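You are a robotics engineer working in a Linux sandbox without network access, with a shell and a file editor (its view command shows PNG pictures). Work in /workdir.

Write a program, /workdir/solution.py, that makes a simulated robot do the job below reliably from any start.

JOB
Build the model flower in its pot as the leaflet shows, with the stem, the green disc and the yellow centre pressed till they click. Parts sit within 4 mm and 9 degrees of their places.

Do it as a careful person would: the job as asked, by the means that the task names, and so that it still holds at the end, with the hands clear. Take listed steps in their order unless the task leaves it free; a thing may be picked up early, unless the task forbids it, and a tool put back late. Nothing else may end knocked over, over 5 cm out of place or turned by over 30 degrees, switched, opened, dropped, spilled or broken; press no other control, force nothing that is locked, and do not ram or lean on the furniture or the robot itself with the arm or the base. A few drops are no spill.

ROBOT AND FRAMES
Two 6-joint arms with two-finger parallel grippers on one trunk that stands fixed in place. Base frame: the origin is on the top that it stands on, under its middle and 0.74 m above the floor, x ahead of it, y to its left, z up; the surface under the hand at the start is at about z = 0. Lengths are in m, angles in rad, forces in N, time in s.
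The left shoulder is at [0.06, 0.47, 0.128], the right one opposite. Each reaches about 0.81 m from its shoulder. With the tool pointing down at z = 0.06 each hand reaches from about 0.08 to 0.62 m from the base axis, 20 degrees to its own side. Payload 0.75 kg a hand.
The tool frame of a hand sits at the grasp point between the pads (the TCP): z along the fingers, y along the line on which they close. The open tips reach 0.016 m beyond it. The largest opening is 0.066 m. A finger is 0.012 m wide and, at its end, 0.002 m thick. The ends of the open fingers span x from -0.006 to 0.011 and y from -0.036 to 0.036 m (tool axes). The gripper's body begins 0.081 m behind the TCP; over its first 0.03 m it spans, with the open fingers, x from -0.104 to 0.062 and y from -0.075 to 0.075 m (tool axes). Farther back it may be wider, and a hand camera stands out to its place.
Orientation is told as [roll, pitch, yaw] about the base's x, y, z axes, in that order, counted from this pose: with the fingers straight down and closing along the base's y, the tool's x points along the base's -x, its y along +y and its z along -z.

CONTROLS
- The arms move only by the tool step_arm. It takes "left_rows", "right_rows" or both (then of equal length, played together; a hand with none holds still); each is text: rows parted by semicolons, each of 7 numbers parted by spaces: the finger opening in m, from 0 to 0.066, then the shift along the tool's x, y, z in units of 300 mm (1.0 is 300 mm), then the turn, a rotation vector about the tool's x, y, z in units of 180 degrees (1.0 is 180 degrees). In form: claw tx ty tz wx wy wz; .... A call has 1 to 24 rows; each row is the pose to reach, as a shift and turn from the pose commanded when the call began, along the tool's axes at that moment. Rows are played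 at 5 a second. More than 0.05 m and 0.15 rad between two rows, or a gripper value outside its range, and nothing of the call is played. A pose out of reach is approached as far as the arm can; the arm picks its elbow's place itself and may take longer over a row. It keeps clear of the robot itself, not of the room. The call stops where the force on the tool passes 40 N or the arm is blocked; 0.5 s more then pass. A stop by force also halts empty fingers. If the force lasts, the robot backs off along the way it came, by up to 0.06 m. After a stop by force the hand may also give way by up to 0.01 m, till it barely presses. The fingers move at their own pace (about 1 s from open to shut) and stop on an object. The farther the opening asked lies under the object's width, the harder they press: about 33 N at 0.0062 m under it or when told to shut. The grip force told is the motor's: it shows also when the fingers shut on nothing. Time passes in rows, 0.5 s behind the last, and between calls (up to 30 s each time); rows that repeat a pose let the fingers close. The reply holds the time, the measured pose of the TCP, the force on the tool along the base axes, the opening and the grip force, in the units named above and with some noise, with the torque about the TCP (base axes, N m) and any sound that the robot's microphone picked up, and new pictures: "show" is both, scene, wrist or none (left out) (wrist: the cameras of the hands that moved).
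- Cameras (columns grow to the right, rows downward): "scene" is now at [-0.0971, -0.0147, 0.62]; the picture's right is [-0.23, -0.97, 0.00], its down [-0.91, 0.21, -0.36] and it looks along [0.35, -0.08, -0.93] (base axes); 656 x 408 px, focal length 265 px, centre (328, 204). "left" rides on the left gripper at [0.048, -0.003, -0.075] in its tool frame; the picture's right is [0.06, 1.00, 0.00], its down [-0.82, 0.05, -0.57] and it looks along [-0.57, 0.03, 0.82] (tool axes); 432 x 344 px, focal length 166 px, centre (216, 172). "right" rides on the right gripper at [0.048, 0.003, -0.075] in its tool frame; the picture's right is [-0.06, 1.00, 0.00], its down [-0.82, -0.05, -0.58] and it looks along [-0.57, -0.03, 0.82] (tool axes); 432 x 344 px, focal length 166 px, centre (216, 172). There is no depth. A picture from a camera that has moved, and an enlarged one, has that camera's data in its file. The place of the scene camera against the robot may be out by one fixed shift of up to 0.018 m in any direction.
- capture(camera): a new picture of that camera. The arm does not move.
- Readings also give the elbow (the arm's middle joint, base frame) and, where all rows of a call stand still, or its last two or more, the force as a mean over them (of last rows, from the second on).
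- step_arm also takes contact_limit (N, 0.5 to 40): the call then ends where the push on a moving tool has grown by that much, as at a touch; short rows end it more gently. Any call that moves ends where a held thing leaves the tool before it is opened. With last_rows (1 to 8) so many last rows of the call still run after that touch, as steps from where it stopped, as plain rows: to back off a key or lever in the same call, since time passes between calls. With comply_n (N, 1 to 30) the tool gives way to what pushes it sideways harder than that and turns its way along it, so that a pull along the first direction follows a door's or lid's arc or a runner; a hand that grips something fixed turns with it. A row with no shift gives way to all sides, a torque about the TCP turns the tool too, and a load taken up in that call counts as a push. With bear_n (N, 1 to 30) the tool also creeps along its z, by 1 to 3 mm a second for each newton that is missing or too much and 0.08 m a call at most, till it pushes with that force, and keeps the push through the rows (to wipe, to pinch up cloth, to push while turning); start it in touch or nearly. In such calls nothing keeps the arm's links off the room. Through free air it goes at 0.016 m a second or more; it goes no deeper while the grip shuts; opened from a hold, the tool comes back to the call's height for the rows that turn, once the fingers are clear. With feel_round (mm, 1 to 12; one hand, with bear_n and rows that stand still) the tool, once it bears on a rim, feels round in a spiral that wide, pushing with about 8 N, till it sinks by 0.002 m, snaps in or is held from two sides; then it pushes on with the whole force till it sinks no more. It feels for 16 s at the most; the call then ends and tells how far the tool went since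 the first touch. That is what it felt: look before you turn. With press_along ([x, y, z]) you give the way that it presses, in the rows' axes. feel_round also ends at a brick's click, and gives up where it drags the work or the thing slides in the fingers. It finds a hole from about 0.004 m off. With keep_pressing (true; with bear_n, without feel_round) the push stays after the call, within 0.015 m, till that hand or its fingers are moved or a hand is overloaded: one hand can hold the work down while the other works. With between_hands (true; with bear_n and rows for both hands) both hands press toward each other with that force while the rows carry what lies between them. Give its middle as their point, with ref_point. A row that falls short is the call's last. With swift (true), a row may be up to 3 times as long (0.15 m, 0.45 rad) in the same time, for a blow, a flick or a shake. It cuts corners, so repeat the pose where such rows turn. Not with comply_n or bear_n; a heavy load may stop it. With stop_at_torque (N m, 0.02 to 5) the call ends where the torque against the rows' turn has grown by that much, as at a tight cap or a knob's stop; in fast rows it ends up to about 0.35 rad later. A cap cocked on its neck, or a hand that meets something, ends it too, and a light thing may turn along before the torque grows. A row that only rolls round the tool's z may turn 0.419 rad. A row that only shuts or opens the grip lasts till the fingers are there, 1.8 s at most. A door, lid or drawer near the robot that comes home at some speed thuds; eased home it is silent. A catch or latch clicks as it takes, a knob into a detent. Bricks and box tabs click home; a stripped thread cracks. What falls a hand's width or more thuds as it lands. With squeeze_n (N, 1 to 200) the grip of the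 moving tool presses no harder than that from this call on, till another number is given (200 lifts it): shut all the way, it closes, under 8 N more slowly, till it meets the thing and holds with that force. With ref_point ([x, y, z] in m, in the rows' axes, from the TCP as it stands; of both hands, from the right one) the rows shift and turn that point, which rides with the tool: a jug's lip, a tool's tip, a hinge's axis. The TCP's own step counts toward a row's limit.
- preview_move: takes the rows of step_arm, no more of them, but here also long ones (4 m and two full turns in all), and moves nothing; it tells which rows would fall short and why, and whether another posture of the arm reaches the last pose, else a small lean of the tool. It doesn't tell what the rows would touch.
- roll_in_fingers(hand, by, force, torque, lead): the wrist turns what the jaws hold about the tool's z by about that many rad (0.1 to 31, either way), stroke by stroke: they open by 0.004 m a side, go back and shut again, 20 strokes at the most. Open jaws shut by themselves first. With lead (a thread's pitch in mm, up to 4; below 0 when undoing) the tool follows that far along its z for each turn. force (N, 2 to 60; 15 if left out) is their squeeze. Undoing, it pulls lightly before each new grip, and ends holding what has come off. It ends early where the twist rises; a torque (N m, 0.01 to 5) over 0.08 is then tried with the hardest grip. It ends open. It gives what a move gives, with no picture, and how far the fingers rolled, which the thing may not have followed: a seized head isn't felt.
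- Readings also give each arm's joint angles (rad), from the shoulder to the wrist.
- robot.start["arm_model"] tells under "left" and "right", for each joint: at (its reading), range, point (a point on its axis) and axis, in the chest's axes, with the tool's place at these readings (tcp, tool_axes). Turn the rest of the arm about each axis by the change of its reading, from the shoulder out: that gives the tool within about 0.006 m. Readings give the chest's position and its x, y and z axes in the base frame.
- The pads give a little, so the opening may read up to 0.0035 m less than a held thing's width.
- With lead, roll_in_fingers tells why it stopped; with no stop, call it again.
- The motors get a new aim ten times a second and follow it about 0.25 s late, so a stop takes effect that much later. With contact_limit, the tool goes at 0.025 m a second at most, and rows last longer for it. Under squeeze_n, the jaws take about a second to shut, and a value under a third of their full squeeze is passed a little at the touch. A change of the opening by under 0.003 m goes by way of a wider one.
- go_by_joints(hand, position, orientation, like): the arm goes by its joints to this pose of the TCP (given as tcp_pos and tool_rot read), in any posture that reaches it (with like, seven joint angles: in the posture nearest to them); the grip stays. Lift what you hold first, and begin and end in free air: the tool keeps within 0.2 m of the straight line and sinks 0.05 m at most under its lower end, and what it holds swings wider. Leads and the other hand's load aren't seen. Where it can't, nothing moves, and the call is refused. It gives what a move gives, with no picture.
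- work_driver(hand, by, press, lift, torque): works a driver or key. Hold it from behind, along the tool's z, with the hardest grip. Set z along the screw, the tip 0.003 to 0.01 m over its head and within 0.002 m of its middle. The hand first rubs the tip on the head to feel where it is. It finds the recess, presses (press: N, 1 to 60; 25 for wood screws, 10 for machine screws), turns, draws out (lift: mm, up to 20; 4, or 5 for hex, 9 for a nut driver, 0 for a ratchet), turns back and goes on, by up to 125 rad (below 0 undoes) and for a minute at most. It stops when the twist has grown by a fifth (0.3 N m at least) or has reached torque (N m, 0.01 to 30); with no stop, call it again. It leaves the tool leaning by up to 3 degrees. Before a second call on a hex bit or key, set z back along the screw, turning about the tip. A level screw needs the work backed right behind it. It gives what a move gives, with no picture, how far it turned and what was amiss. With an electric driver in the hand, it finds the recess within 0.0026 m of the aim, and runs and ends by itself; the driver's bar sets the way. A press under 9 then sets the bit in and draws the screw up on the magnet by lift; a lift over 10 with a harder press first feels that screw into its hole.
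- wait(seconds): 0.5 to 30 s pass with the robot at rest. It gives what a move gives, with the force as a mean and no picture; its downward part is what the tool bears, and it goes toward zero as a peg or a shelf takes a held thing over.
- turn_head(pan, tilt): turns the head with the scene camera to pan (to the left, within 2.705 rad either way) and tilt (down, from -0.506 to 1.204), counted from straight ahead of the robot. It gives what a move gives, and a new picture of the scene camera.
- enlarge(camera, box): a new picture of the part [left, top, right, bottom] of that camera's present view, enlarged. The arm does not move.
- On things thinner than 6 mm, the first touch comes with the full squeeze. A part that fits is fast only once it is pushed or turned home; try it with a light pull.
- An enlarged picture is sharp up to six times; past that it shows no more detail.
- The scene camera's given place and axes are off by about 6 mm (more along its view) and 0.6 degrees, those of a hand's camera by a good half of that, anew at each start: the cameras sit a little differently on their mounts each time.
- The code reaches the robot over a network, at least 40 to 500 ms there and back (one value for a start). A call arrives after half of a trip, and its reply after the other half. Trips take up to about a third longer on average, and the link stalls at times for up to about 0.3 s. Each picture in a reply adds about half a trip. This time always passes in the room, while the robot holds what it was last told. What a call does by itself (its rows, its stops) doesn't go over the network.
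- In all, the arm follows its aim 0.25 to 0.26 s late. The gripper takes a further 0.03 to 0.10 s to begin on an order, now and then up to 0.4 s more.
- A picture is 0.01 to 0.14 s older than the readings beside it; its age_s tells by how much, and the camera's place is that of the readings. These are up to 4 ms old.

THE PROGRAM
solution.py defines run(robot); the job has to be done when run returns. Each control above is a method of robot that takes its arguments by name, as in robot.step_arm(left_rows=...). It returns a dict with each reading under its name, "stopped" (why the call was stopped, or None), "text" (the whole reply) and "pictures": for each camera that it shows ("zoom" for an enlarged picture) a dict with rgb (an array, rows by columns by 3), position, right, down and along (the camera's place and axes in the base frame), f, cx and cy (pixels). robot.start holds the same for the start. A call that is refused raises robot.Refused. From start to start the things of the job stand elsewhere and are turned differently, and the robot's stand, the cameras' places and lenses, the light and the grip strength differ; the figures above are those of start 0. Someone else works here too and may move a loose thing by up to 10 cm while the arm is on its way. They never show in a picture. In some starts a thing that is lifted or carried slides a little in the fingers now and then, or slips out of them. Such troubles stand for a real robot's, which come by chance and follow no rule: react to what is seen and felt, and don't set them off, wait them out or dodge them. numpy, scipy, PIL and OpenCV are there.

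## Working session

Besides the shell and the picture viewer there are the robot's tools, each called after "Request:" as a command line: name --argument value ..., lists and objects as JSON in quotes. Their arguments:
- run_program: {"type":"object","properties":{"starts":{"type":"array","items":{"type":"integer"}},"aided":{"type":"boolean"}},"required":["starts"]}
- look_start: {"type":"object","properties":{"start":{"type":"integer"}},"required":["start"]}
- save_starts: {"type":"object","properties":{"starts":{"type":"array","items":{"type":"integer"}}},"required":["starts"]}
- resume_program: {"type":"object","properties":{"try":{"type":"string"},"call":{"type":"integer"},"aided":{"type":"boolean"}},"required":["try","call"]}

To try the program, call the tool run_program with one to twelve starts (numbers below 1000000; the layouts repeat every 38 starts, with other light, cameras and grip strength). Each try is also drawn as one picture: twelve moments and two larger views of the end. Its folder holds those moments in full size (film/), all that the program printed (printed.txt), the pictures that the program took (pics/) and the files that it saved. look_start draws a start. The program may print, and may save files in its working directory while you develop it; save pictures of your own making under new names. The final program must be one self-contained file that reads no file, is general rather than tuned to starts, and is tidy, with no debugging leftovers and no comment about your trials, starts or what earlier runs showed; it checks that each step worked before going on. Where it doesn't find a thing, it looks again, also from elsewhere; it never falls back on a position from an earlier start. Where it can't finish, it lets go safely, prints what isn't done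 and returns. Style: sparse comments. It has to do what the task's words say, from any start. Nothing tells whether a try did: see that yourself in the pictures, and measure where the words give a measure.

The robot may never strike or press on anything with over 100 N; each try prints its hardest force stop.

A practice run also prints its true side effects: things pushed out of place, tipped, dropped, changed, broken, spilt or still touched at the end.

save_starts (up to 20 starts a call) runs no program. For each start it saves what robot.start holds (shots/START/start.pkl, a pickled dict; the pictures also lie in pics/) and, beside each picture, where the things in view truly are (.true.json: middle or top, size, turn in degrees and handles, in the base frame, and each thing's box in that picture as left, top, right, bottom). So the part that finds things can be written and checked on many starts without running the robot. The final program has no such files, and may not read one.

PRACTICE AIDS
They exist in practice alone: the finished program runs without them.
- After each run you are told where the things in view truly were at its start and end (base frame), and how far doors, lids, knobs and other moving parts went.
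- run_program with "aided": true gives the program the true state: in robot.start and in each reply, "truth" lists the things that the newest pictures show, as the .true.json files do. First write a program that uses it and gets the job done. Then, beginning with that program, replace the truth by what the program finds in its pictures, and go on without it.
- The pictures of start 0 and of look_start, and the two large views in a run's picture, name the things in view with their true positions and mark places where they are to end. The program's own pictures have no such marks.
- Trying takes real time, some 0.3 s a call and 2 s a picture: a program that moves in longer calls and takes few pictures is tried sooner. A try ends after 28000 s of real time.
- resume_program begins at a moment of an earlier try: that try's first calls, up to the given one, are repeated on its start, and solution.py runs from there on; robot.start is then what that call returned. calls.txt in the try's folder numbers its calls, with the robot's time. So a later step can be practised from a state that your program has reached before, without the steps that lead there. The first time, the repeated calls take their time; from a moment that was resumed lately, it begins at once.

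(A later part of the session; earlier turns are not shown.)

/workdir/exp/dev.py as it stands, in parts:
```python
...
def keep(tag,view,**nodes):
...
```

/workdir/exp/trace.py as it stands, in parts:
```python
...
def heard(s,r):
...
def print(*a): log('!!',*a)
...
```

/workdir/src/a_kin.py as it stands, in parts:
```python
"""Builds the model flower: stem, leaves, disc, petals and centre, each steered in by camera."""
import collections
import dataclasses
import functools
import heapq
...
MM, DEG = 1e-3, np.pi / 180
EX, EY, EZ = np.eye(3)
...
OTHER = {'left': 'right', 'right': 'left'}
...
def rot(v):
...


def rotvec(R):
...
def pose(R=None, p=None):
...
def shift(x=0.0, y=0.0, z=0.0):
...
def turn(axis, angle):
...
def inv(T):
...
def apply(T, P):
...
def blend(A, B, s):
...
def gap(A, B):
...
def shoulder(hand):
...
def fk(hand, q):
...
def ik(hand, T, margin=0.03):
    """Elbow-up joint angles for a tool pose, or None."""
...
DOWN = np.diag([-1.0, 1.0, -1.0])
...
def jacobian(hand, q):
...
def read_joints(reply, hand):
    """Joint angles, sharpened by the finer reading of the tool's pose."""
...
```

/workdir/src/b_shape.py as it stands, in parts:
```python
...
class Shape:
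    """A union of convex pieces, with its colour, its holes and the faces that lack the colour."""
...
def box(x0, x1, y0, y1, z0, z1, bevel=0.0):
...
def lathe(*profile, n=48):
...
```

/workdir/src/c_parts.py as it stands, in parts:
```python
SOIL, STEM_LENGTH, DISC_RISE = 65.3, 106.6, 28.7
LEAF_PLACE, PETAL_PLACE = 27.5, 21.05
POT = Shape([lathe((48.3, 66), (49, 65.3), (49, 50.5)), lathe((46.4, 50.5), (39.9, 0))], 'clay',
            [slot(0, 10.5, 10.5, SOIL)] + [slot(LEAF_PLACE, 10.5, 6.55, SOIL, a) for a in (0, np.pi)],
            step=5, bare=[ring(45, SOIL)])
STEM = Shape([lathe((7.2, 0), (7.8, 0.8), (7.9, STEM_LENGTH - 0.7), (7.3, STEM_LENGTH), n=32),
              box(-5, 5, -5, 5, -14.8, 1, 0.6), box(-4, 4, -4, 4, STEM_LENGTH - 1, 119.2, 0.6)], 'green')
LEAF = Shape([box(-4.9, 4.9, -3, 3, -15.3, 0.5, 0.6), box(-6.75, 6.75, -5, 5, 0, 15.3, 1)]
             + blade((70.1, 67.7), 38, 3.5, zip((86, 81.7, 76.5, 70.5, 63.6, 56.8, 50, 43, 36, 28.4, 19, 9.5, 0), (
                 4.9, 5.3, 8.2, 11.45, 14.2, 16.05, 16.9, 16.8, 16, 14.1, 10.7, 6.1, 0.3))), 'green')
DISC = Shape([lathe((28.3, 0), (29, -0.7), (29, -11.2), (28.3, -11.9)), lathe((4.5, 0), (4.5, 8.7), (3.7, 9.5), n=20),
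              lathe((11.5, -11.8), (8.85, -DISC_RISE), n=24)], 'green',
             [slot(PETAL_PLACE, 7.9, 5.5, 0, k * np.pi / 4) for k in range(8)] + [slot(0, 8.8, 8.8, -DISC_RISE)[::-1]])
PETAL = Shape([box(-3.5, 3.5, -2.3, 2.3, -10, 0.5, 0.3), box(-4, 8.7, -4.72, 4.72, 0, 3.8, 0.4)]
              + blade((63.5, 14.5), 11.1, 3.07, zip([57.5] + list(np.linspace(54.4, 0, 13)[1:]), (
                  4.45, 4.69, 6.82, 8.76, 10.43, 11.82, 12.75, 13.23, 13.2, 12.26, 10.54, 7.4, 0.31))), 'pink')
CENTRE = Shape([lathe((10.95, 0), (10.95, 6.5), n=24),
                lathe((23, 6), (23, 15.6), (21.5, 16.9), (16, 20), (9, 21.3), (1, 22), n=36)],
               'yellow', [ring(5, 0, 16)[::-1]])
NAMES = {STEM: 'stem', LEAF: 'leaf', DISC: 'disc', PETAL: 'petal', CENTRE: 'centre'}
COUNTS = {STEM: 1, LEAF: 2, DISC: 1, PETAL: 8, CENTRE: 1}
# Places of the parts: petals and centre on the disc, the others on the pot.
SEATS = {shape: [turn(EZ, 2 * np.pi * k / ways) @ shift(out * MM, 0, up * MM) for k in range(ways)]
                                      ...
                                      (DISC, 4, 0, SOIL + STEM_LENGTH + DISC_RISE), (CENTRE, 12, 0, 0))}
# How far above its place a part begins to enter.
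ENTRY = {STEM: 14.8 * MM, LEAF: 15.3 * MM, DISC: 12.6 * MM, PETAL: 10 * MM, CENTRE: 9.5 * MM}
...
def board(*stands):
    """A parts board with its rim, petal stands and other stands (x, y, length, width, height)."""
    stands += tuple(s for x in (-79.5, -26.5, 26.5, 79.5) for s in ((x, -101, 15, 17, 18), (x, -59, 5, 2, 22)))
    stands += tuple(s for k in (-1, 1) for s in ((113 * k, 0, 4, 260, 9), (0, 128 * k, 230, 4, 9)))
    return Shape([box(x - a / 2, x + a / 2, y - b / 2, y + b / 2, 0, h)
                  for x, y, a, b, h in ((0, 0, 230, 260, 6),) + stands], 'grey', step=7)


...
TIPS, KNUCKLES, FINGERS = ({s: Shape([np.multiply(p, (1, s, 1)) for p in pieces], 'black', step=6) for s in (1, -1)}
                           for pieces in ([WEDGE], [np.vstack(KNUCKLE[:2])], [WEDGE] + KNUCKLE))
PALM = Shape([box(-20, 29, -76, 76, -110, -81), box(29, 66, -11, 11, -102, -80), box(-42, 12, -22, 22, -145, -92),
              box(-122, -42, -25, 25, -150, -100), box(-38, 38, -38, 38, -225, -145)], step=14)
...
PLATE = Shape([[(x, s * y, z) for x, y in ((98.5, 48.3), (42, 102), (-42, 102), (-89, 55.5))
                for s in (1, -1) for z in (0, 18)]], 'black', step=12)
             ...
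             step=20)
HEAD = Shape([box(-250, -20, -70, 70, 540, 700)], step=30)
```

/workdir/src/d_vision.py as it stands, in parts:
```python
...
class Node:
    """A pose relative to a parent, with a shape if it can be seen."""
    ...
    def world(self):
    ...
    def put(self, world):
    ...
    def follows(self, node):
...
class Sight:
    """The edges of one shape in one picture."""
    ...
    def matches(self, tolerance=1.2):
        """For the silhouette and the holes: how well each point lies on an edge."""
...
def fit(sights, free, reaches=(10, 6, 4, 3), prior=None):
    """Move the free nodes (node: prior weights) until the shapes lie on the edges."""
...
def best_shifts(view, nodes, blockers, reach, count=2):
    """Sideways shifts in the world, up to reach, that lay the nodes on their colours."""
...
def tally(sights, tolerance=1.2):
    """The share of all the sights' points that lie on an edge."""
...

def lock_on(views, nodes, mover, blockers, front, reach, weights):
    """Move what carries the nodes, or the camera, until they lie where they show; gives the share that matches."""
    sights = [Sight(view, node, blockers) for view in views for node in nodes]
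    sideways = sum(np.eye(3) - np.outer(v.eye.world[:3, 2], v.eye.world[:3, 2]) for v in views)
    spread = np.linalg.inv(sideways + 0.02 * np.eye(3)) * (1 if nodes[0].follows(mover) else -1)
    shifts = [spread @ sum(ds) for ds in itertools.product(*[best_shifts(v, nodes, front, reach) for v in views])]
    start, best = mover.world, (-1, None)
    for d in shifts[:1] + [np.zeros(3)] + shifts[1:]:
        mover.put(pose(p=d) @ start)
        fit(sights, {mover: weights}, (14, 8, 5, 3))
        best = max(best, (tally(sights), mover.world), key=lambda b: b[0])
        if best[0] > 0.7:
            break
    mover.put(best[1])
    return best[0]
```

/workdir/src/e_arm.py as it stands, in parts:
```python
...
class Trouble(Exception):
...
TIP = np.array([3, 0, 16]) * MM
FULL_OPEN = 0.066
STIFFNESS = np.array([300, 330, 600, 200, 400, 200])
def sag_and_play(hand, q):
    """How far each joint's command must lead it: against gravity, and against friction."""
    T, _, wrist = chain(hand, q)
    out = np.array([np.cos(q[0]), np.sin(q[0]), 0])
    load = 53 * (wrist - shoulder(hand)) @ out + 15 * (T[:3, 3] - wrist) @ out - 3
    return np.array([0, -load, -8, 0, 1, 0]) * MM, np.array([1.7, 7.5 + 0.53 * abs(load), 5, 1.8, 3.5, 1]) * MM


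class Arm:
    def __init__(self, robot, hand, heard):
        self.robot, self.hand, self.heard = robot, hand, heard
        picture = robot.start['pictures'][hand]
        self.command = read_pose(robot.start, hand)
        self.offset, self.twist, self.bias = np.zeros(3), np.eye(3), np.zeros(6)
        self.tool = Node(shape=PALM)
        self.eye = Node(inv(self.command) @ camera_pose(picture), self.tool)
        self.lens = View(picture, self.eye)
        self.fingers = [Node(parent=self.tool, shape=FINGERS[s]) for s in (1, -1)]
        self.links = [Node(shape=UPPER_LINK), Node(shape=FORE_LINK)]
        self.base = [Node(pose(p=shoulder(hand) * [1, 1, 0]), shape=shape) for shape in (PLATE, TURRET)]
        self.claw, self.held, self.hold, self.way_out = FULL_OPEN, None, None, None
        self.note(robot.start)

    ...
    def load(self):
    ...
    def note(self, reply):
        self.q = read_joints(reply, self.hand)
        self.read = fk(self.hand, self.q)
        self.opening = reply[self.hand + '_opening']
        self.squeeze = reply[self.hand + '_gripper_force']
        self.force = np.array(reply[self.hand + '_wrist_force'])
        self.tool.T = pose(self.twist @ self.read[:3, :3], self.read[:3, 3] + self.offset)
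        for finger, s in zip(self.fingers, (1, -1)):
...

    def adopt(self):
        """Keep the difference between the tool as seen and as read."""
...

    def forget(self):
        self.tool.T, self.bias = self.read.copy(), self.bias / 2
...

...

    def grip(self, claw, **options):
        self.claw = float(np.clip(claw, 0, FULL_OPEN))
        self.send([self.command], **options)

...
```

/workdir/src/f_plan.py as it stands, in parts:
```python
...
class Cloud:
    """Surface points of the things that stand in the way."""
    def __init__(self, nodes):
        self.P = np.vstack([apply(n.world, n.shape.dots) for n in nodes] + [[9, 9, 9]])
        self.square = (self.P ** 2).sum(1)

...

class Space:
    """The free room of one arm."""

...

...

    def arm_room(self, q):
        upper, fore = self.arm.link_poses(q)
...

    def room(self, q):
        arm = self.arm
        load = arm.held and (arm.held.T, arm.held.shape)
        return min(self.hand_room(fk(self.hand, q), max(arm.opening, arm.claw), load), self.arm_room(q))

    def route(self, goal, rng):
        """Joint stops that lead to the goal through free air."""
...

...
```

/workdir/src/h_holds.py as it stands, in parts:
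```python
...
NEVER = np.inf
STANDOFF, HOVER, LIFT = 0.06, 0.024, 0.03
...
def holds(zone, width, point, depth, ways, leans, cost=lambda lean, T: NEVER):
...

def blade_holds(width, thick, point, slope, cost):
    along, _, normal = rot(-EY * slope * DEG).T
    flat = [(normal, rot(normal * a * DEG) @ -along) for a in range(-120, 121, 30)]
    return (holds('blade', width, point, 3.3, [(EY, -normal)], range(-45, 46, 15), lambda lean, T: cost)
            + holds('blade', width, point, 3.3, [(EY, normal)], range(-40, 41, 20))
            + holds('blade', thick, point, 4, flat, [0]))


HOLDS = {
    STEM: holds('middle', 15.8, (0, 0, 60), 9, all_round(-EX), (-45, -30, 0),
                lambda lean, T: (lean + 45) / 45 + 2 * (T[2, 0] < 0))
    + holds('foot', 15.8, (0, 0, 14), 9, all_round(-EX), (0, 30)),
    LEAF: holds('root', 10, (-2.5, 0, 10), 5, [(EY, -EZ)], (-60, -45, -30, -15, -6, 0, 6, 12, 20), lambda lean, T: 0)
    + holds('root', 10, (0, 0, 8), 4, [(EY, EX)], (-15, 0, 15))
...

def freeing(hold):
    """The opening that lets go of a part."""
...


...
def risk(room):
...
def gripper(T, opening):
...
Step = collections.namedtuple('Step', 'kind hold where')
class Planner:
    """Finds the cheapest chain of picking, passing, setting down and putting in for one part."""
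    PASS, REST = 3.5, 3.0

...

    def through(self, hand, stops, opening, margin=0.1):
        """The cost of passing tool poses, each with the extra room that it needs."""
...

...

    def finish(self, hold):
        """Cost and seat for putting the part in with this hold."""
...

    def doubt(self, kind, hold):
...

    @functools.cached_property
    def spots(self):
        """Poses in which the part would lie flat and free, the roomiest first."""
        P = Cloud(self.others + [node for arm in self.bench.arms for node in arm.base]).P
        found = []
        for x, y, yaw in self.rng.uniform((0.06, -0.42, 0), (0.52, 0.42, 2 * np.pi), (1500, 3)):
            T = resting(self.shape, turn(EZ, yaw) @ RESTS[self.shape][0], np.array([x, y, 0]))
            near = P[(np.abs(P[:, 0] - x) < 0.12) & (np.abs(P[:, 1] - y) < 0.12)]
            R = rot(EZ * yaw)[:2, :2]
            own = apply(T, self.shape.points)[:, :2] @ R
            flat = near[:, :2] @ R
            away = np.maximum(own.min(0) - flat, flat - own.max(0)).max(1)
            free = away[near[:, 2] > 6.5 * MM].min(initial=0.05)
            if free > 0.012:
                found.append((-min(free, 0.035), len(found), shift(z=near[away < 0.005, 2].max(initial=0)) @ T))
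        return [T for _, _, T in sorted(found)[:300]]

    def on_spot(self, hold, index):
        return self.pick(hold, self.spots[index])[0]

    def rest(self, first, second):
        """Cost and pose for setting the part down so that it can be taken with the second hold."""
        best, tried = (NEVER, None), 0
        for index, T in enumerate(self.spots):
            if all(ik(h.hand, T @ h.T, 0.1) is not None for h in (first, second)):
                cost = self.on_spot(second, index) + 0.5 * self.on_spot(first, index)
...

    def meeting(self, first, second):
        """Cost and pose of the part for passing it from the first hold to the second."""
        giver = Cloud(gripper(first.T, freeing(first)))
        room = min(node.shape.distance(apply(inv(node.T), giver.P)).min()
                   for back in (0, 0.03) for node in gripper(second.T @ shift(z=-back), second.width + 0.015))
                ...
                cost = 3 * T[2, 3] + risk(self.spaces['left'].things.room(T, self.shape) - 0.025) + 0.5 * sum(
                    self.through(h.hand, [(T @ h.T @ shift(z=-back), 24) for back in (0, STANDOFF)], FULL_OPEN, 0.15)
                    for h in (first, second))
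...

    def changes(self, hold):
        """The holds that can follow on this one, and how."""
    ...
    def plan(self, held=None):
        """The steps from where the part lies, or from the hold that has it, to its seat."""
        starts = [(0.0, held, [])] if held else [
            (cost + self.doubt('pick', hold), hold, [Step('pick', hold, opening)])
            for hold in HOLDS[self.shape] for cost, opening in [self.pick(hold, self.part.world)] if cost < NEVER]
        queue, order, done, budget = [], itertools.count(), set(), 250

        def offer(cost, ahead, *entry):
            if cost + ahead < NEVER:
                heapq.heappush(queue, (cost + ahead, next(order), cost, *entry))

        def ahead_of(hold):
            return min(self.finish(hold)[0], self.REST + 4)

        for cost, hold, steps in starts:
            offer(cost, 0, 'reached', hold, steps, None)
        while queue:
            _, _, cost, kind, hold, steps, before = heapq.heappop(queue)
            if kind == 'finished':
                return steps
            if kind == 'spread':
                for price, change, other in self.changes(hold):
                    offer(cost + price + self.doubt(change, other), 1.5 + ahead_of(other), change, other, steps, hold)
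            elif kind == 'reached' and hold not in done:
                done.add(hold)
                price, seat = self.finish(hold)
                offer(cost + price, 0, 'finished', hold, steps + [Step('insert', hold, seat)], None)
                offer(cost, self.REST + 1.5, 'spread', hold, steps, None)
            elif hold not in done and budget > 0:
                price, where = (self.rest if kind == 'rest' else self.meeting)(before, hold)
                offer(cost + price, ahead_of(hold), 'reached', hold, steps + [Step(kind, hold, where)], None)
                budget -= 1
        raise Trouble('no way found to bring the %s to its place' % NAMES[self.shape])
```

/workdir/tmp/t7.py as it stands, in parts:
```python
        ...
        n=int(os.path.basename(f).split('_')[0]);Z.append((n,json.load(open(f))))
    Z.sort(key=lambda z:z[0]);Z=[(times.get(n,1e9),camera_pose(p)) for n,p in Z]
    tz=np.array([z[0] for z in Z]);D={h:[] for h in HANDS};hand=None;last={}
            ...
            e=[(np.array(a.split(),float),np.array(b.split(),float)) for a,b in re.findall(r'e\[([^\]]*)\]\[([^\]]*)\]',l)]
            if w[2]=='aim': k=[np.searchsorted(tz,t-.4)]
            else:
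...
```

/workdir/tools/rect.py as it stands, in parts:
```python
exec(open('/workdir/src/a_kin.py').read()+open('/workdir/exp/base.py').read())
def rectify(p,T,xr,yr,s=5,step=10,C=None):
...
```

```bash
cd /workdir; python3 - <<'E'
exec(open('tools/lib.py').read())
ALL=pickle.load(open('tmp/kin.pkl','rb'))
print({k:len(v) for k,v in ALL.items()})
for q,e,t in ALL[7,'right'][:20]: print(t,q.round(1),(fk('right',q)[:3,3]*1e3).round(),e[:3]/MM,e[3:]/DEG)
E
```

```text
{(5, 'left'): 21, (5, 'right'): 16, (6, 'left'): 17, (6, 'right'): 13, (7, 'left'): 14, (7, 'right'): 23}
97 [ 0.6  0.5  1.6  1.   1.6 -0.5] [ 292. -128.  110.] [3. 0. 6.] [3. 1. 2.]
160 [ 0.3  0.7  1.4 -0.7  1.6 -2. ] [ 494. -492.   58.] [4. 0. 6.] [ 3. -2.  2.]
236 [ 1.1  0.3  1.6  0.   1.  -0.2] [283. -56. 108.] [ 1. -6. -1.] [-2.  2.  1.]
286 [ 1.1  0.3  1.7  0.   1.  -0.2] [282. -56. 103.] [ 2. -6.  0.] [-1.  2.  1.]
391 [ 0.5  0.3  1.6  0.9  1.4 -1.9] [ 362. -123.  176.] [-2.  0.  2.] [2. 0. 2.]
443 [ 0.5  0.3  1.6  0.9  1.4 -1.9] [ 362. -122.  177.] [-1. -4.  0.] [0. 2. 2.]
474 [ 1.1  0.7  0.8 -0.1  1.8  2.9] [294. -17. 133.] [ 2. -7. -2.] [-1.  2.  3.]
569 [ 1.1  0.4  1.  -0.1  1.7  0.4] [285. -38. 258.] [ 4. -6.  4.] [3. 0. 2.]
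625 [ 0.5  0.3  1.4  1.   1.9 -0.2] [ 304. -147.  244.] [ 2. -7.  1.] [-1.  1.  2.]
640 [ 1.2  0.7  0.7 -0.5  2.1  2. ] [293. -61. 220.] [ 3. -7. -4.] [-1.  2.  3.]
704 [ 1.1  0.3  1.1 -0.2  1.4  0.6] [308. -33. 246.] [-3. -1.  4.] [-1.  2.  1.]
741 [ 1.2  0.3  1.2 -0.3  1.4  0.7] [293. -31. 258.] [ 3. -6. -1.] [-1.  3.  2.]
852 [ 1.1  0.4  0.9 -0.   1.8 -2.4] [260. -45. 255.] [ 0. -5.  5.] [2. 0. 3.]
962 [ 1.3  0.4  1.2 -0.7  1.6  1.6] [302. -46. 242.] [-1. -6.  0.] [-3. -2.  3.]
1016 [ 1.4  0.8  0.8 -0.   1.6  1.3] [173.  67.  91.] [ 3. -7. -3.] [-1.  1.  2.]
1327 [0.5 0.3 1.8 1.5 1.7 0.2] [ 273. -116.  251.] [-3. -3. -3.] [-1.  1.  1.]
1360 [0.5 0.3 1.8 1.5 1.7 0.2] [ 273. -116.  251.] [-1. -3.  1.] [1. 2. 2.]
1445 [-0.3  0.1  2.4  0.6  1.4 -0.7] [ 260. -412.   59.] [ 1. -6. -3.] [-3.  0.  0.]
1488 [ 0.5  0.2  1.9 -0.1  1.6  2.9] [ 311. -354.   90.] [-2. -1. -2.] [0. 1. 2.]
1533 [ 1.  -0.2  2.5 -0.7  0.9 -1. ] [ 264. -339.   48.] [-1. -2.  0.] [-1.  2.  2.]
```

```bash
cd /workdir; sed -i "s/Z=\[(times.get(n,1e9),camera_pose(p)) for n,p in Z\]/Z=[(float(l.split()[1]),camera_pose(p)) for l,(n,p) in zip([l for l in open(R+'calls.txt') if 'enlarge' in l],Z)]/; s/k=\[np.searchsorted(tz,t-.4)\]/k=[np.searchsorted(tz,t-.3)]/" tmp/t7.py; python3 tmp/t7.py; python3 tmp/t8.py
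```

```text
(0, 0, 0, 0, 0, 0) 123 [[5.2, 15.6, 24.3, 32.4], [3.7, 7.7, 8.5, 10.3]]
(1, 2, 0, 0, 0, 0) 123 [[2.9, 5.5, 12.5, 23.2], [1.3, 4.0, 6.3, 7.0]]
(1, 2, 0.5, 0, 0, 0) 123 [[2.9, 5.6, 12.4, 23.4], [1.3, 4.0, 6.4, 7.1]]
(1, 2, 0, 3, 1, 0) 123 [[3.0, 5.3, 12.7, 22.3], [1.3, 4.4, 6.4, 7.3]]
(1, 2, 0.5, 3, 1, 0) 123 [[2.9, 5.3, 12.5, 22.7], [1.3, 4.1, 6.4, 7.2]]
(1, 2, 0.5, 3, 1, 3) 123 [[2.9, 5.5, 12.9, 22.6], [1.3, 4.2, 6.4, 7.2]]
(1, 2, 0, 0, 0, 3) 123 [[2.7, 5.4, 11.9, 22.8], [1.2, 4.0, 6.4, 7.1]]
(1, 2, 0, 3, 1, 3) 123 [[2.9, 5.5, 13.0, 22.2], [1.2, 4.4, 6.4, 7.3]]
```

```bash
cd /workdir; rm -f tmp/a.png; r=runs/023_start6; python3 - <<'E'
import cv2,numpy as np
r='runs/023_start6/o%03d.jpg'
cv2.imwrite('tmp/a.png',np.vstack([np.hstack([cv2.imread(r%k) for k in (53,66,54)]),cv2.imread(r%58),cv2.imread(r%70)]))
E
grep -E '#5[3-9] ' $r/log.txt
```

```text
 344 #53 socket 0.97
 355 #54 load 0.98 [0.2 0.2 -0.2] [0.6 0. -0.6] op 7.7
 355 #55 watch 0.87/0.79 0.96/0.74 0.98/0.76 [-0.8 7.5 33.7] [-1.1 -6.2 -2.7] tip[2.3 6.8] e[-1 -8 -2][2 6 -3] e[9 2 2][-2 2 3]
 359 #56 watch 0.77/0.82 0.92/0.86 0.97/0.77 [-1.3 0.7 13.8] [-0.2 -0. -0.1] tip[-1.3 0.6] e[0 -9 -4][2 6 -3] e[10 4 1][-2 3 3]
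 363 #57 watch 0.72/0.87 0.88/0.85 0.97/0.79 [0.5 -0.3 13.8] [0.3 -0.1 0.1] tip[0.5 -0.2] e[1 -9 -4][2 6 -3] e[10 7 0][-3 3 3]
 366 #58 watch 0.65/0.91 0.90/0.85 0.97/0.79 [-0.1 -1.5 9. ] [-0.2 0.2 0.1] tip[-0.3 -1.6] e[1 -9 -4][2 6 -4] e[10 10 -2][-4 3 3]
 376 #59 sits 0.00/0.88 0.11/0.76 0.11/0.83 [2.4 0.6 0.9] [-1. -4.4 4. ] None
```

View /workdir/tmp/a.png

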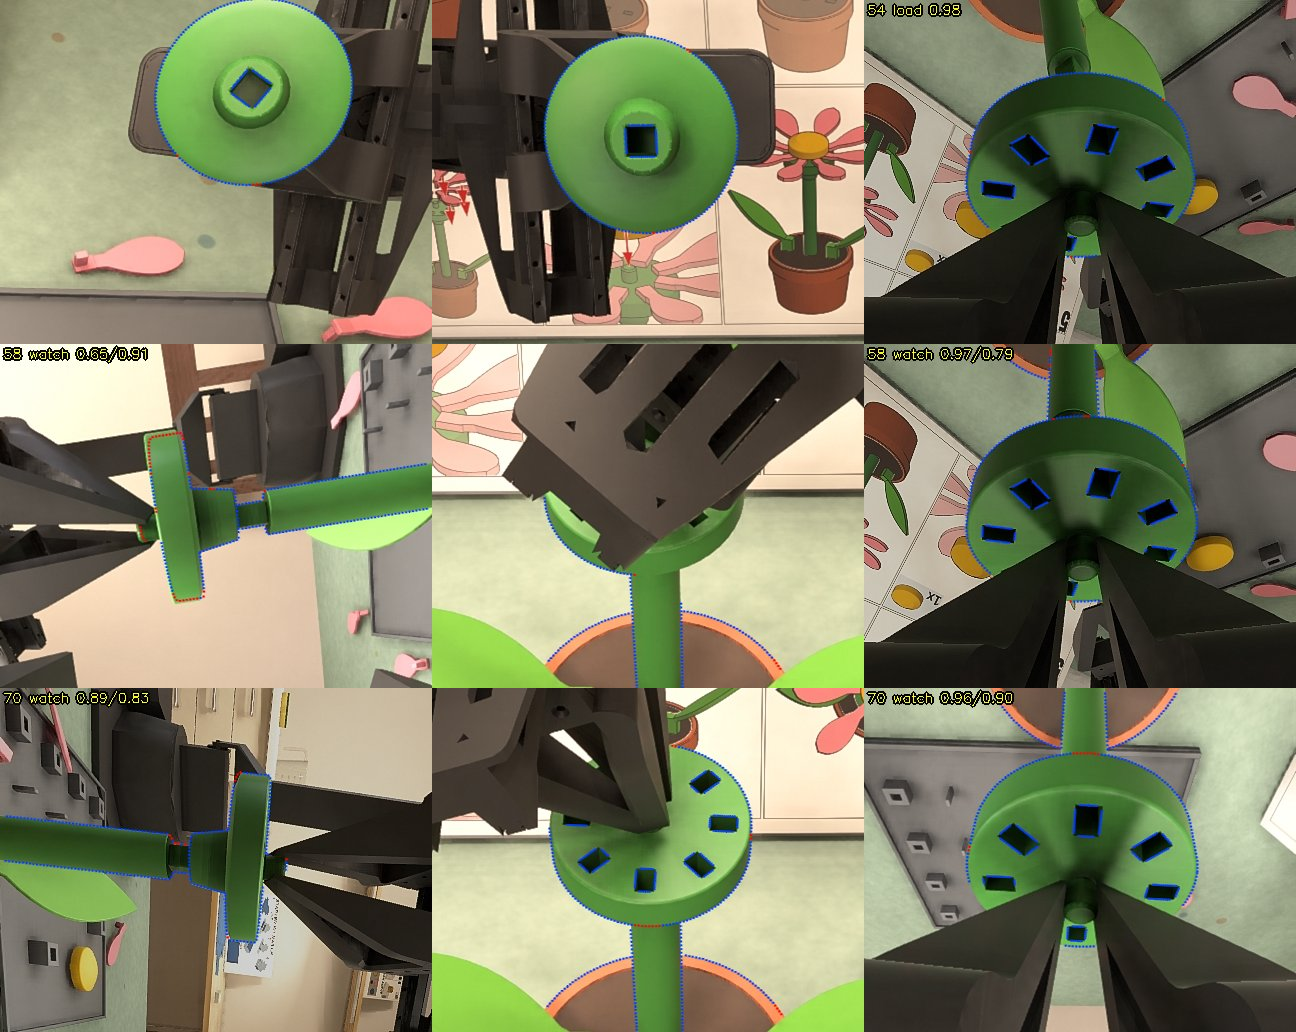

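```bash
cd /workdir; cat > tmp/t5.py <<'E'
exec(open('tools/lib.py').read())
for s in (5,6,7,9):
    F=pickle.load(open(f'runs/024_start{s}/keep.pkl','rb'))[1]
    E=np.array([p[-1]-q1 for h,_,_,q0,p,q1 in F])*1e3;D=np.array([p[-1]-q0 for h,_,_,q0,p,q1 in F])*1e3
    f=lambda m,j:'%4.1f/%3.1f(%d)'%(E[m,j].mean(),E[m,j].std(),m.sum()) if m.any() else '-'
    print(s,'+',*[f(D[:,j]>8,j) for j in range(6)]);print(s,'-',*[f(D[:,j]<-8,j) for j in range(6)])
    if s==5:
        o=np.argsort(D[:,1]);print([(round(D[i,1]),round(D[i,1]-E[i,1])) for i in o[::3]])
E
python3 tmp/t5.py
```

```text
5 + -0.6/1.5(11)  0.6/2.4(22)  4.8/2.6(81)  2.6/1.9(5) -0.9/2.5(21)  1.3/3.4(18)
5 - -1.2/2.5(14) -3.2/3.3(23) -2.1/3.1(26) -2.2/4.2(7) -1.7/2.5(69) -2.9/3.9(25)
[(-35, -23), (-33, -32), (-25, -17), (-20, -14), (-12, -10), (-12, -10), (-10, -8), (-9, -7), (-6, -5), (-5, -4), (-4, -2), (-3, 0), (-3, 0), (-3, -5), (-2, -1), (-2, -2), (-1, -1), (-1, 0), (0, -1), (0, 0), (0, 1), (0, 0), (0, 0), (1, 1), (1, -1), (1, 4), (1, 0), (1, 0), (1, 0), (2, 4), (2, 3), (3, 4), (3, 6), (3, 0), (3, 5), (4, 4), (5, 2), (5, 6), (6, 10), (7, 5), (7, 6), (9, 8), (9, 12), (9, 7), (11, 10), (16, 19), (17, 16), (31, 30)]
6 +  0.4/2.0(13)  0.8/1.9(23)  4.8/2.5(76)  0.5/1.6(4) -1.6/2.3(21)  1.7/3.6(17)
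6 - -1.0/1.4(13) -1.8/2.4(23) -0.9/2.7(28) -3.2/3.1(5) -3.1/2.6(75) -0.1/3.6(19)
7 + -0.5/2.1(12) -0.9/2.2(16)  4.4/2.6(77)  0.6/2.7(5) -1.5/3.0(21) -0.2/4.6(17)
7 - -0.8/1.5(15) -1.3/1.6(23) -0.8/2.5(25)  0.4/2.6(7) -2.9/2.4(69) -0.6/2.3(16)
9 + -0.4/2.4(11) -0.8/1.3(17)  4.5/2.7(80) -0.3/1.5(4) -2.0/2.3(21)  0.4/2.7(17)
9 - -1.0/1.0(14) -1.7/2.4(23) -0.7/2.1(27)  1.2/2.2(3) -3.0/2.6(79) -1.6/2.3(19)
```

```bash
cd /workdir; cp -r src src_023; python3 - <<'E'
import re
def sub(f,a,b,n=1):
    s=open(f).read();assert s.count(a)>=1,(f,a);open(f,'w').write(s.replace(a,b) if n==0 else s.replace(a,b,n))
def between(f,a,b,new):
    s=open(f).read();i=s.index(a);j=s.index(b,i) if b else len(s);open(f,'w').write(s[:i]+new+s[j:])
open('tools/ed.py','w').write('''def sub(f,a,b,n=1):
    s=open(f).read();assert s.count(a)>=1,(f,a);open(f,'w').write(s.replace(a,b) if n==0 else s.replace(a,b,n))
def between(f,a,b,new):
    s=open(f).read();i=s.index(a);j=s.index(b,i) if b else len(s);open(f,'w').write(s[:i]+new+s[j:])
''')
f='src/e_arm.py'
sub(f,"return np.array([0, -load, -8, 0, 1, 0]) * MM, np.array([1.7, 7.5 + 0.53 * abs(load), 5, 1.8, 3.5, 1]) * MM",
"return np.array([0, -load - 1, -6.5, 0, -1, 0]) * MM, np.array([2, 8.3 + 0.53 * abs(load), 7.3, 2.3, 4, 2]) * MM")
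sub(f,"self.offset, self.twist, self.bias = np.zeros(3), np.eye(3), np.zeros(6)",
"self.offset, self.twist, self.bias = np.zeros(3), np.eye(3), np.zeros((2, 6))\n        self.zero, self.unsure = np.zeros(6), np.diag((np.array([1, 1, 1, 2, 2, 2]) * DEG) ** 2)")
sub(f,"""        self.q = read_joints(reply, self.hand)
""","""        self.q = read_joints(reply, self.hand) + self.zero
""")
sub(f,"""        self.squeeze = reply[self.hand + '_gripper_force']
        self.force = np.array(reply[self.hand + '_wrist_force'])
""","")
between(f,"    def forget(self):","    def grip(self",'''    def learn(self):
        """Put that difference down to the joints' zeros, so that it also serves in other postures."""
        J = jacobian(self.hand, self.q)
        noise = np.diag(np.repeat([2 * MM, 0.8 * DEG], 3) ** 2)
        gain = self.unsure @ J.T @ np.linalg.inv(J @ self.unsure @ J.T + noise)
        change = gain @ np.r_[self.offset, rotvec(self.twist)]
        self.unsure = self.unsure - gain @ J @ self.unsure + np.eye(6) * (0.03 * DEG) ** 2
        self.zero, self.q = self.zero + change, self.q + change
        self.read = fk(self.hand, self.q)
        self.adopt()

    def forget(self):
        self.tool.T, self.bias = self.read.copy(), 0.7 * self.bias
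        self.adopt()

    def send(self, poses):
        poses = list(poses)
        while poses:
            rows, last, start = [], self.command, inv(self.command)
            while poses and len(rows) < 21:
                share = 1 / max(max(np.divide(gap(last, poses[0]), (0.048, 0.145))), 1)
                last = poses.pop(0) if share == 1 else blend(last, poses[0], share)
                D = start @ last
                rows.append(' '.join('%.6f' % v for v in (self.claw, *D[:3, 3] / 0.3, *rotvec(D) / np.pi)))
            reply = self.robot.step_arm(**{self.hand + '_rows': '; '.join(rows)})
            self.command = last
            self.heard(reply)
            if reply['stopped'] or 'out of reach' in reply['text']:
                self.resync()
                raise Trouble('the %s arm %s' % (self.hand, reply['stopped'] or 'fell short'))

    def resync(self):
        """After a stop the commanded pose is unknown, so give an absolute one."""
        for share in (1, 0):
            self.command = fk(self.hand, self.q - self.zero + share * sag_and_play(self.hand, self.q)[0])
            angles = Rotation.from_matrix(self.command[:3, :3] @ DOWN).as_euler('xyz')
            with contextlib.suppress(self.robot.Refused):
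                return self.heard(self.robot.go_by_joints(hand=self.hand, position=self.command[:3, 3].tolist(),
                                                          orientation=angles.tolist()))

    def follow(self, path, dwell=1):
        """Lead the joints along a path, then leave the command where friction holds them; gives their last ways."""
        poses, last, way = [], self.q, np.zeros(6)
        for q in path:
            sag, play = sag_and_play(self.hand, q) + self.bias
            way = np.clip(way + (q - last) / 0.0008, -1, 1)
            poses.append(fk(self.hand, q - self.zero + sag + way * play))
            last = q
        self.send(poses + poses[-1:] * dwell + [fk(self.hand, q - self.zero + sag)])
        return way

    def travel(self, stops):
        self.follow([q for a, b in zip([self.q] + stops, stops) for q in between(self.hand, a, b, 0.04, 0.135)])

    def line(self, T, step):
        goal = pose(self.twist.T @ T[:3, :3], T[:3, 3] - self.offset)
        n = int(max(np.divide(gap(self.read, goal), (step, 0.1)))) + 1
        path = [ik(self.hand, blend(self.read, goal, (i + 1) / n), 0.002) for i in range(n)]
        if any(q is None for q in path) or np.abs(np.diff([self.q] + path, axis=0)).max() > 0.7:
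            raise Trouble('the %s arm cannot reach' % self.hand)
        return path

    def glide(self, T, step=0.015, within=None):
        """Straight to a true tool pose; with within, learn from the miss and correct it unless something blocks."""
        for _ in range(3):
            path = self.line(T, step)
            way = self.follow(path)
            miss = gap(self.tool.T, T)[0]
            if within is None or miss > 3.5 * MM:
                break
            self.bias += 0.17 * np.array([abs(way), way]) * np.clip(path[-1] - self.q, -0.008, 0.008)
            if miss < within:
                break

    def push(self, T, force):
        """Go to T, bear straight down from there with this force and ease off again."""
        path = self.line(T, 1.2 * MM)
        J = jacobian(self.hand, path[-1])
        lead = -force * (J[2] + np.cross(J[3:].T, T[:3, :3] @ TIP)[:, 2]) / STIFFNESS
        self.follow(path + [path[-1] + lead * s for s in np.linspace(0, 1, int(force / 2) + 2)], 2)

''')
sub(f,"def grip(self, claw, **options):","def grip(self, claw):")
sub(f,"self.send([self.command], **options)","self.send([self.command])")
sub('src/a_kin.py',"import collections\n","import collections\nimport contextlib\n")
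E
grep -h "out of reach" runs/023_start5/log.txt | head -2; grep -n "stopped" runs/023_start5/log.txt | sed -n 1,2p; sed -n '/ 1602 /,/ 1660 /p' runs/023_start5/log.txt | cut -c1-220 | head -12
```

```text
 1640 >> left hand out of reach, approached as far as the arm can: row 4 (row 4: the arm would meet the robot's body; short by 0.017 m and 0.035 rad)
 1642 >> left hand out of reach, approached as far as the arm can: row 1 (row 1: the arm would meet the robot's body; short by 0.029 m and 0.14 rad)
290: 1652 >> left hand out of reach, approached as far as the arm can: row 5 (row 5: the arm would meet the robot's body; short by 0.006 m and 0.017 rad) | stops so far: 1 | stopped in row 5 (left hand): the arm w
388: 2218 >> stopped in row 4 (left hand): the force on the tool passed its limit at 40 N
 1602 #208 survey built 9 loose 4 missing [0, 0, 0, 0, 0] pot [310.4 39.6 -0.1] [0.3 -0.5 87.2]
 1621 #209 pin 0.00 0.05 0.24 petal [288.5 -19.8 11.5] [4.6 20. -161.3] 0.76
 1621 plan pick l:root/9:20+ insert l:root/9:20+
 1632 take petal l:root/9:20+ open 16
 1640 >> left hand out of reach, approached as far as the arm can: row 4 (row 4: the arm would meet the robot's body; short by 0.017 m and 0.035 rad)
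 1640 #210 aim 0.00 [-37.2 17.5 -364.2] [14.4 -48.1 -71.5] e[0 0 0][0 0 0]
 1640 gripped 16.2
 1640 !! Setback: the petal is not where it was.
 1642 >> left hand out of reach, approached as far as the arm can: row 1 (row 1: the arm would meet the robot's body; short by 0.029 m and 0.14 rad)
 1646 #211 survey built 9 loose 4 missing [0, 0, 0, 0, 0] pot [310.4 39.6 -0.1] [0.3 -0.5 87.2]
 1652 >> left hand out of reach, approached as far as the arm can: row 5 (row 5: the arm would meet the robot's body; short by 0.006 m and 0.017 rad) | stops so far: 1 | stopped in row 5 (left hand): the arm w
 1676 #212 pin 0.80 0.42 0.30 petal [350.8 170. 16.8] [2.4 24. -76.6] 0.89
```

```bash
cd /workdir; python3 - <<'E'
exec(open('tools/ed.py').read())
f='src/e_arm.py'
sub(f,"orientation=angles.tolist()))","orientation=angles.tolist(), like=self.angles))")
sub(f,"        self.q = read_joints(reply, self.hand) + self.zero\n","        self.angles = list(reply[self.hand + '_joint angles'])\n        self.q = read_joints(reply, self.hand) + self.zero\n")
f='src/c_parts.py'
between(f,"# Places of the parts","# How far above",'''# What each part goes into, and its places there.
BASES = {STEM: POT, LEAF: POT, DISC: STEM, PETAL: DISC, CENTRE: DISC}
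SEATS = {shape: [turn(EZ, 2 * np.pi * k / ways) @ shift(out * MM, 0, up * MM) for k in range(ways)]
         for shape, ways, out, up in ((STEM, 4, 0, SOIL - 0.7), (LEAF, 2, LEAF_PLACE, SOIL - 0.7),
                                      (DISC, 4, 0, STEM_LENGTH + DISC_RISE), (PETAL, 8, PETAL_PLACE, 0),
                                      (CENTRE, 12, 0, 0))}
''')
sub(f,"'grey', step=7)","'grey', step=4)")
sub(f,"HEAD = Shape([box(-250, -20, -70, 70, 540, 700)], step=30)",'''# The arms refuse to come closer to the robot itself than this.
BASE_FENCE = Shape([PLATE.points / MM * (1.06, 1.06, 5), lathe((90, 90), (76, 160), n=12), box(-195, 0, -70, 70, 0, 85)],
                   step=9)
MAST_FENCE = Shape([lathe((70, 0), (58, 60), n=12), box(-250, -20, -70, 70, 540, 700),
                    np.vstack([box(-45, 38, -38, 38, 0, 35), box(-230, -137, -38, 38, 395, 405)])], step=14)''')
f='src/d_vision.py'
between(f,"def lock_on(",None,'''def lock_on(targets, mover, blockers, reach, weights):
    """Move what carries the nodes or the camera until each target (view, nodes, what is in front) matches."""
    groups = [[Sight(view, node, blockers) for node in nodes] for view, nodes, _ in targets]
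    shifts = [[d if nodes[0].follows(mover) else -d for d in best_shifts(view, nodes, front, reach)]
              for view, nodes, front in targets]
    sideways = [view.eye.world[:3, :2] @ view.eye.world[:3, :2].T for view, _, _ in targets]
    tries = [np.linalg.solve(sideways[i] + sideways[j] + 0.05 * np.eye(3), shifts[i][0] + shifts[j][0])
             for i, j in itertools.combinations(range(len(targets)), 2)]
    start, best = mover.world, (-1, None)
    for d in tries + [found[0] for found in shifts] + [np.zeros(3)] + [d for found in shifts for d in found[1:]]:
        mover.put(pose(p=d) @ start)
        fit(sum(groups, []), {mover: weights}, (14, 8, 5, 3))
        counts = np.array([1 + sum(len(edges[0]) for s in group for edges in s.sets) for group in groups])
        match = np.average([tally(group) for group in groups], weights=counts / (counts + 40))
        best = max(best, (match - 0.05 * (gap(start, mover.world)[0] / reach) ** 2, mover.world), key=lambda b: b[0])
        if best[0] > 0.72:
            break
    mover.put(best[1])
    return best[0]
''')
f='src/f_plan.py'
sub(f,'''        self.P = np.vstack([apply(n.world, n.shape.dots) for n in nodes] + [[9, 9, 9]])
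''','''        P = np.vstack([apply(n.world, n.shape.dots) for n in nodes])
        self.P = P[P[:, 2] > 0.5 * MM]
''')
between(f,"class Space:","    def arm_room",'''@functools.cache
def swept(side, travel):
    """What a finger passes through as it closes by travel (mm)."""
    return Shape([np.vstack([piece / MM, piece / MM - side * travel * EY]) for piece in FINGERS[side].pieces])


class Space:
    """The free room of one arm."""

    def __init__(self, arm, nodes):
        self.arm, self.hand = arm, arm.hand
        own, other = (Node(pose(p=shoulder(h) * [1, 1, 0]), shape=BASE_FENCE) for h in (self.hand, OTHER[self.hand]))
        self.things = Cloud(nodes + [other, Node(shape=MAST_FENCE)])
        self.with_base = Cloud(nodes + [own, other, Node(shape=MAST_FENCE)])

    def hand_room(self, T, opening, closed=1.0, load=None):
        room = self.with_base.room(T, PALM, 0.03)
        for s in (1, -1):
            finger = swept(s, round(max(opening - closed, 0) / 2 / MM))
            room = min(room, self.with_base.room(T @ shift(y=s * opening / 2), finger, 0.03))
        if load:
            room = min(room, self.with_base.room(T @ load.T, load.shape))
        return room

''')
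between(f,"        load = arm.held and","    def route",'''        return min(self.hand_room(fk(self.hand, q), max(arm.opening, arm.claw), load=arm.held), self.arm_room(q))

''')
f='src/h_holds.py'
sub(f,'''def blade_holds(width, thick, point, slope, cost):
    along, _, normal = rot(-EY * slope * DEG).T
    flat = [(normal, rot(normal * a * DEG) @ -along) for a in range(-120, 121, 30)]
    return (holds('blade', width, point, 3.3, [(EY, -normal)], range(-45, 46, 15), lambda lean, T: cost)
            + holds('blade', width, point, 3.3, [(EY, normal)], range(-40, 41, 20))
            + holds('blade', thick, point, 4, flat, [0]))
''','''def blade_holds(width, thick, point, slope, cost):
    along, _, normal = rot(-EY * slope * DEG).T
    flat = [(normal, rot(normal * a * DEG) @ -along) for a in range(-120, 121, 30)]
    return (holds('blade', width, point, 3.3, [(EY, -normal)], range(-45, 46, 15), lambda lean, T: cost)
            + holds('blade', width, point, 3.3, [(EY, normal)], range(-40, 41, 20))
            + holds('blade', thick, point, 4, flat, [0])
            + [hold for d in (-16, 11) for hold in
               holds('blade', 0.88 * width, point + d * along, 3.3, [(EY, -normal), (EY, normal)], (-30, 0, 30))])
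''')
sub(f,"    PASS, REST = 3.5, 3.0","    PASS, REST, ASKEW, ASIDE = 3.5, 3.0, 4.0, 16.0")
between(f,"    def through(","    def finish(",'''    def through(self, hold, stops, opening, margin=0.12):
        """The cost of passing tool poses, each with the extra room that it needs."""
        joints, space = [], self.spaces[hold.hand]
        for T, _ in stops:
            joints.append(ik(hold.hand, T, margin))
            if joints[-1] is None or np.abs(joints[-1] - joints[0]).max() > 1:
                return NEVER
        room = 1.0
        for T, extra in stops:
            room = min(room, space.hand_room(T, opening, hold.width) - extra * MM)
            if risk(room) == NEVER:
                return NEVER
        return risk(min(room, space.arm_room(joints[0]) - 0.012)) + max(map(strain, joints))

    def pick(self, hold, at):
        """Cost and opening for taking the part where it lies."""
        T, best = at @ hold.T, (NEVER, None)
        stops = [(T @ shift(z=-back), extra) for back, extra in ((0, 0), (STANDOFF, 7), (0.012, 2), (0.03, 2))]
        stops += [(shift(z=up) @ T, 2) for up in (2.5 * MM, LIFT)]
        for more, price in ((4, 1.5), (7, 0.6), (15, 0)) if T[2, 2] < -0.4 else ():
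            opening = min(hold.width + more * MM, FULL_OPEN)
            cost = price + self.through(hold, stops, opening)
            if cost >= best[0]:
                break
            best = cost, opening
        return best

    def insertion(self, hold, at):
        if hold.cost == NEVER:
            return NEVER
        T = at @ shift(z=ENTRY[self.shape] - 6 * MM) @ hold.T
        stops = [(T, -2), (shift(z=HOVER + 6 * MM) @ T, 5), (T @ shift(z=-0.04), 0), (shift(z=0.008) @ T, 0)]
        if hold in HOLDS[self.shape]:
            return hold.cost + self.through(hold, stops, freeing(hold))
        return hold.cost + self.through(hold, [(T, extra - 2) for T, extra in stops], freeing(hold), 0.05)

''')
sub(f,"giver = Cloud(gripper(first.T, freeing(first)))","giver = np.vstack([apply(node.T, node.shape.dots) for node in gripper(first.T, freeing(first))])")
sub(f,"giver.P)","giver)")
sub(f,"self.through(h.hand, [(T @ h.T","self.through(h, [(T @ h.T")
sub(f,"def freeing(hold):",'''def askew(hold, angle):
    """The hold leant sideways, for a part that lies awkwardly."""
    pivot = TIP - (3 * MM + hold.width / 2 * abs(np.sin(angle))) * EZ
    T = hold.T @ pose(p=TIP - 3 * MM * EZ) @ turn(EX, angle) @ pose(p=-pivot)
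    return dataclasses.replace(hold, T=T, width=hold.width * np.cos(angle) + 6 * MM * abs(np.sin(angle)))


def freeing(hold):''')
between(f,"        starts = [(0.0, held",None,'''        queue, order, done, budget = [], itertools.count(), set(), 250

        def offer(cost, ahead, *entry):
            if cost + ahead < NEVER:
                heapq.heappush(queue, (cost + ahead, next(order), cost, *entry))

        def offer_picks(cost, ways):
            for way in ways:
                price, opening = self.pick(way, self.part.world)
                offer(cost + price + self.doubt('pick', way), 0, 'reached', way, [Step('pick', way, opening)], None)

        def ahead_of(hold):
            return min(self.finish(hold)[0], self.REST + 4)

        if held:
            offer(0, 0, 'reached', held, [], None)
        else:
            offer_picks(0, HOLDS[self.shape])
            for k in (1, 2, 3):
                offer(self.ASKEW + k, 3, 'askew', None, [], 15 * k * DEG)
        while queue:
            _, _, cost, kind, hold, steps, before = heapq.heappop(queue)
            if kind == 'finished':
                return steps
            if kind == 'askew':
                offer_picks(cost, [askew(way, s * before) for way in HOLDS[self.shape] for s in (1, -1)])
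            elif kind == 'spread':
                for price, change, other in self.changes(hold):
                    offer(cost + price + self.doubt(change, other), 1.5 + ahead_of(other), change, other, steps, hold)
            elif kind == 'reached' and hold not in done:
                done.add(hold)
                price, seat = self.finish(hold)
                offer(cost + price, 0, 'finished', hold, steps + [Step('insert', hold, seat)], None)
                offer(cost + self.ASIDE, 0, 'finished', hold, steps + [Step('aside', hold, None)], None)
                offer(cost, self.REST + 1.5, 'spread', hold, steps, None)
            elif hold not in done and budget > 0:
                price, where = (self.rest if kind == 'rest' else self.meeting)(before, hold)
                offer(cost + price, ahead_of(hold), 'reached', hold, steps + [Step(kind, hold, where)], None)
                budget -= 1
        raise Trouble('no way found to take up the %s' % NAMES[self.shape])
''')
E
cat tmp/t3.py
```

```text
exec(open('tools/lib.py').read());exec(open('tools/fake.py').read())
class FA:
    link_poses=Arm.link_poses
    def __init__(s,h): s.hand=h;s.base=[Node(pose(p=shoulder(h)*[1,1,0]),shape=sh) for sh in (PLATE,TURRET)];s.load=[];s.body=[]
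def world(st):
    b=Bench.__new__(Bench);b.arms=[FA(h) for h in HANDS];N=[n for n in map(from_truth,ALLT[st]) if n];b.mast=Node(shape=MAST)
    b.pot=[n for n in N if n.shape is POT][0];b.leaflet=([n for n in N if n.shape is LEAFLET]+[Node(upright((.58,0,0),-np.pi/2),shape=LEAFLET)])[0]
    b.boards=[n for n in N if n.shape in BOARDS];b.loose=[n for n in N if n.shape in COUNTS];b.built=[]
    for n in b.loose:
        t=tilt_of(n.world)/DEG;m=n.middle;R=None;y=np.arctan2(-n.T[0,1],n.T[1,1])
        if t>120: R=RESTS[n.shape][1]
        elif n.shape is PETAL and t>40: R=turn(EX,t*DEG)@turn(EY,.2)
        elif n.shape is LEAF and t>70: R=RESTS[LEAF][2]
        if R is not None: n.T=turn(EZ,y)@R;n.T[:3,3]=m-n.T[:3,:3]@n.shape.middle
        if n.shape is not STEM: b.settle(n,Node(pose(p=m+EZ)))
    return b
rng=np.random.default_rng(0)
def choose(b,shape):
    parts=[p for p in b.loose if p.shape is shape];seats=b.seats(shape)
    if COUNTS[shape]==1: return parts[0],dict.fromkeys(seats,0)
    H=[h for h in HOLDS[shape] if h.cost<NEVER];P=[Planner(b,p,{},[],rng) for p in parts]
    picks=np.array([[pl.pick(h,pl.part.world)[0] for h in H] for pl in P]);puts=np.array([[P[0].insertion(h,s.world) for s in seats] for h in H])
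    C=np.minimum((picks[:,:,None]+puts).min(1),8);r,c=linear_sum_assignment(C);k=np.argmin(C[r,c])
    return parts[r[k]],{s:2.0*(i!=c[k]) for i,s in enumerate(seats)}
for st in map(int,sys.argv[1:]):
    b=world(st);out=[];t0=time.time()
    for sh in COUNTS:
        while any(p.shape is sh for p in b.loose):
            p,seats=choose(b,sh);pl=Planner(b,p,seats,[],rng)
            try:
                S=pl.plan();seat=S[-1].where
                out.append(NAMES[sh][0].upper()+':'+S[0].hold.hand[0]+''.join({'rest':'_','pass':'^'}[s.kind]+s.hold.hand[0] for s in S[1:-1])+('!' if S[-1].hold.zone=='blade' else '')+'%.0f/%.0f'%(pl.pick(S[0].hold,p.world)[0],pl.insertion(S[-1].hold,seat.world)))
            except Trouble: out.append(NAMES[sh].upper()+'-FAIL');seat=list(seats)[0]
            b.loose.remove(p);p.parent=seat.parent;p.T=seat.T@(turn(EY,.1)@shift(z=.001) if sh is PETAL else np.eye(4));b.built.append(p)
    print(st,'t%.0f'%(time.time()-t0),' '.join(out),flush=True)
```

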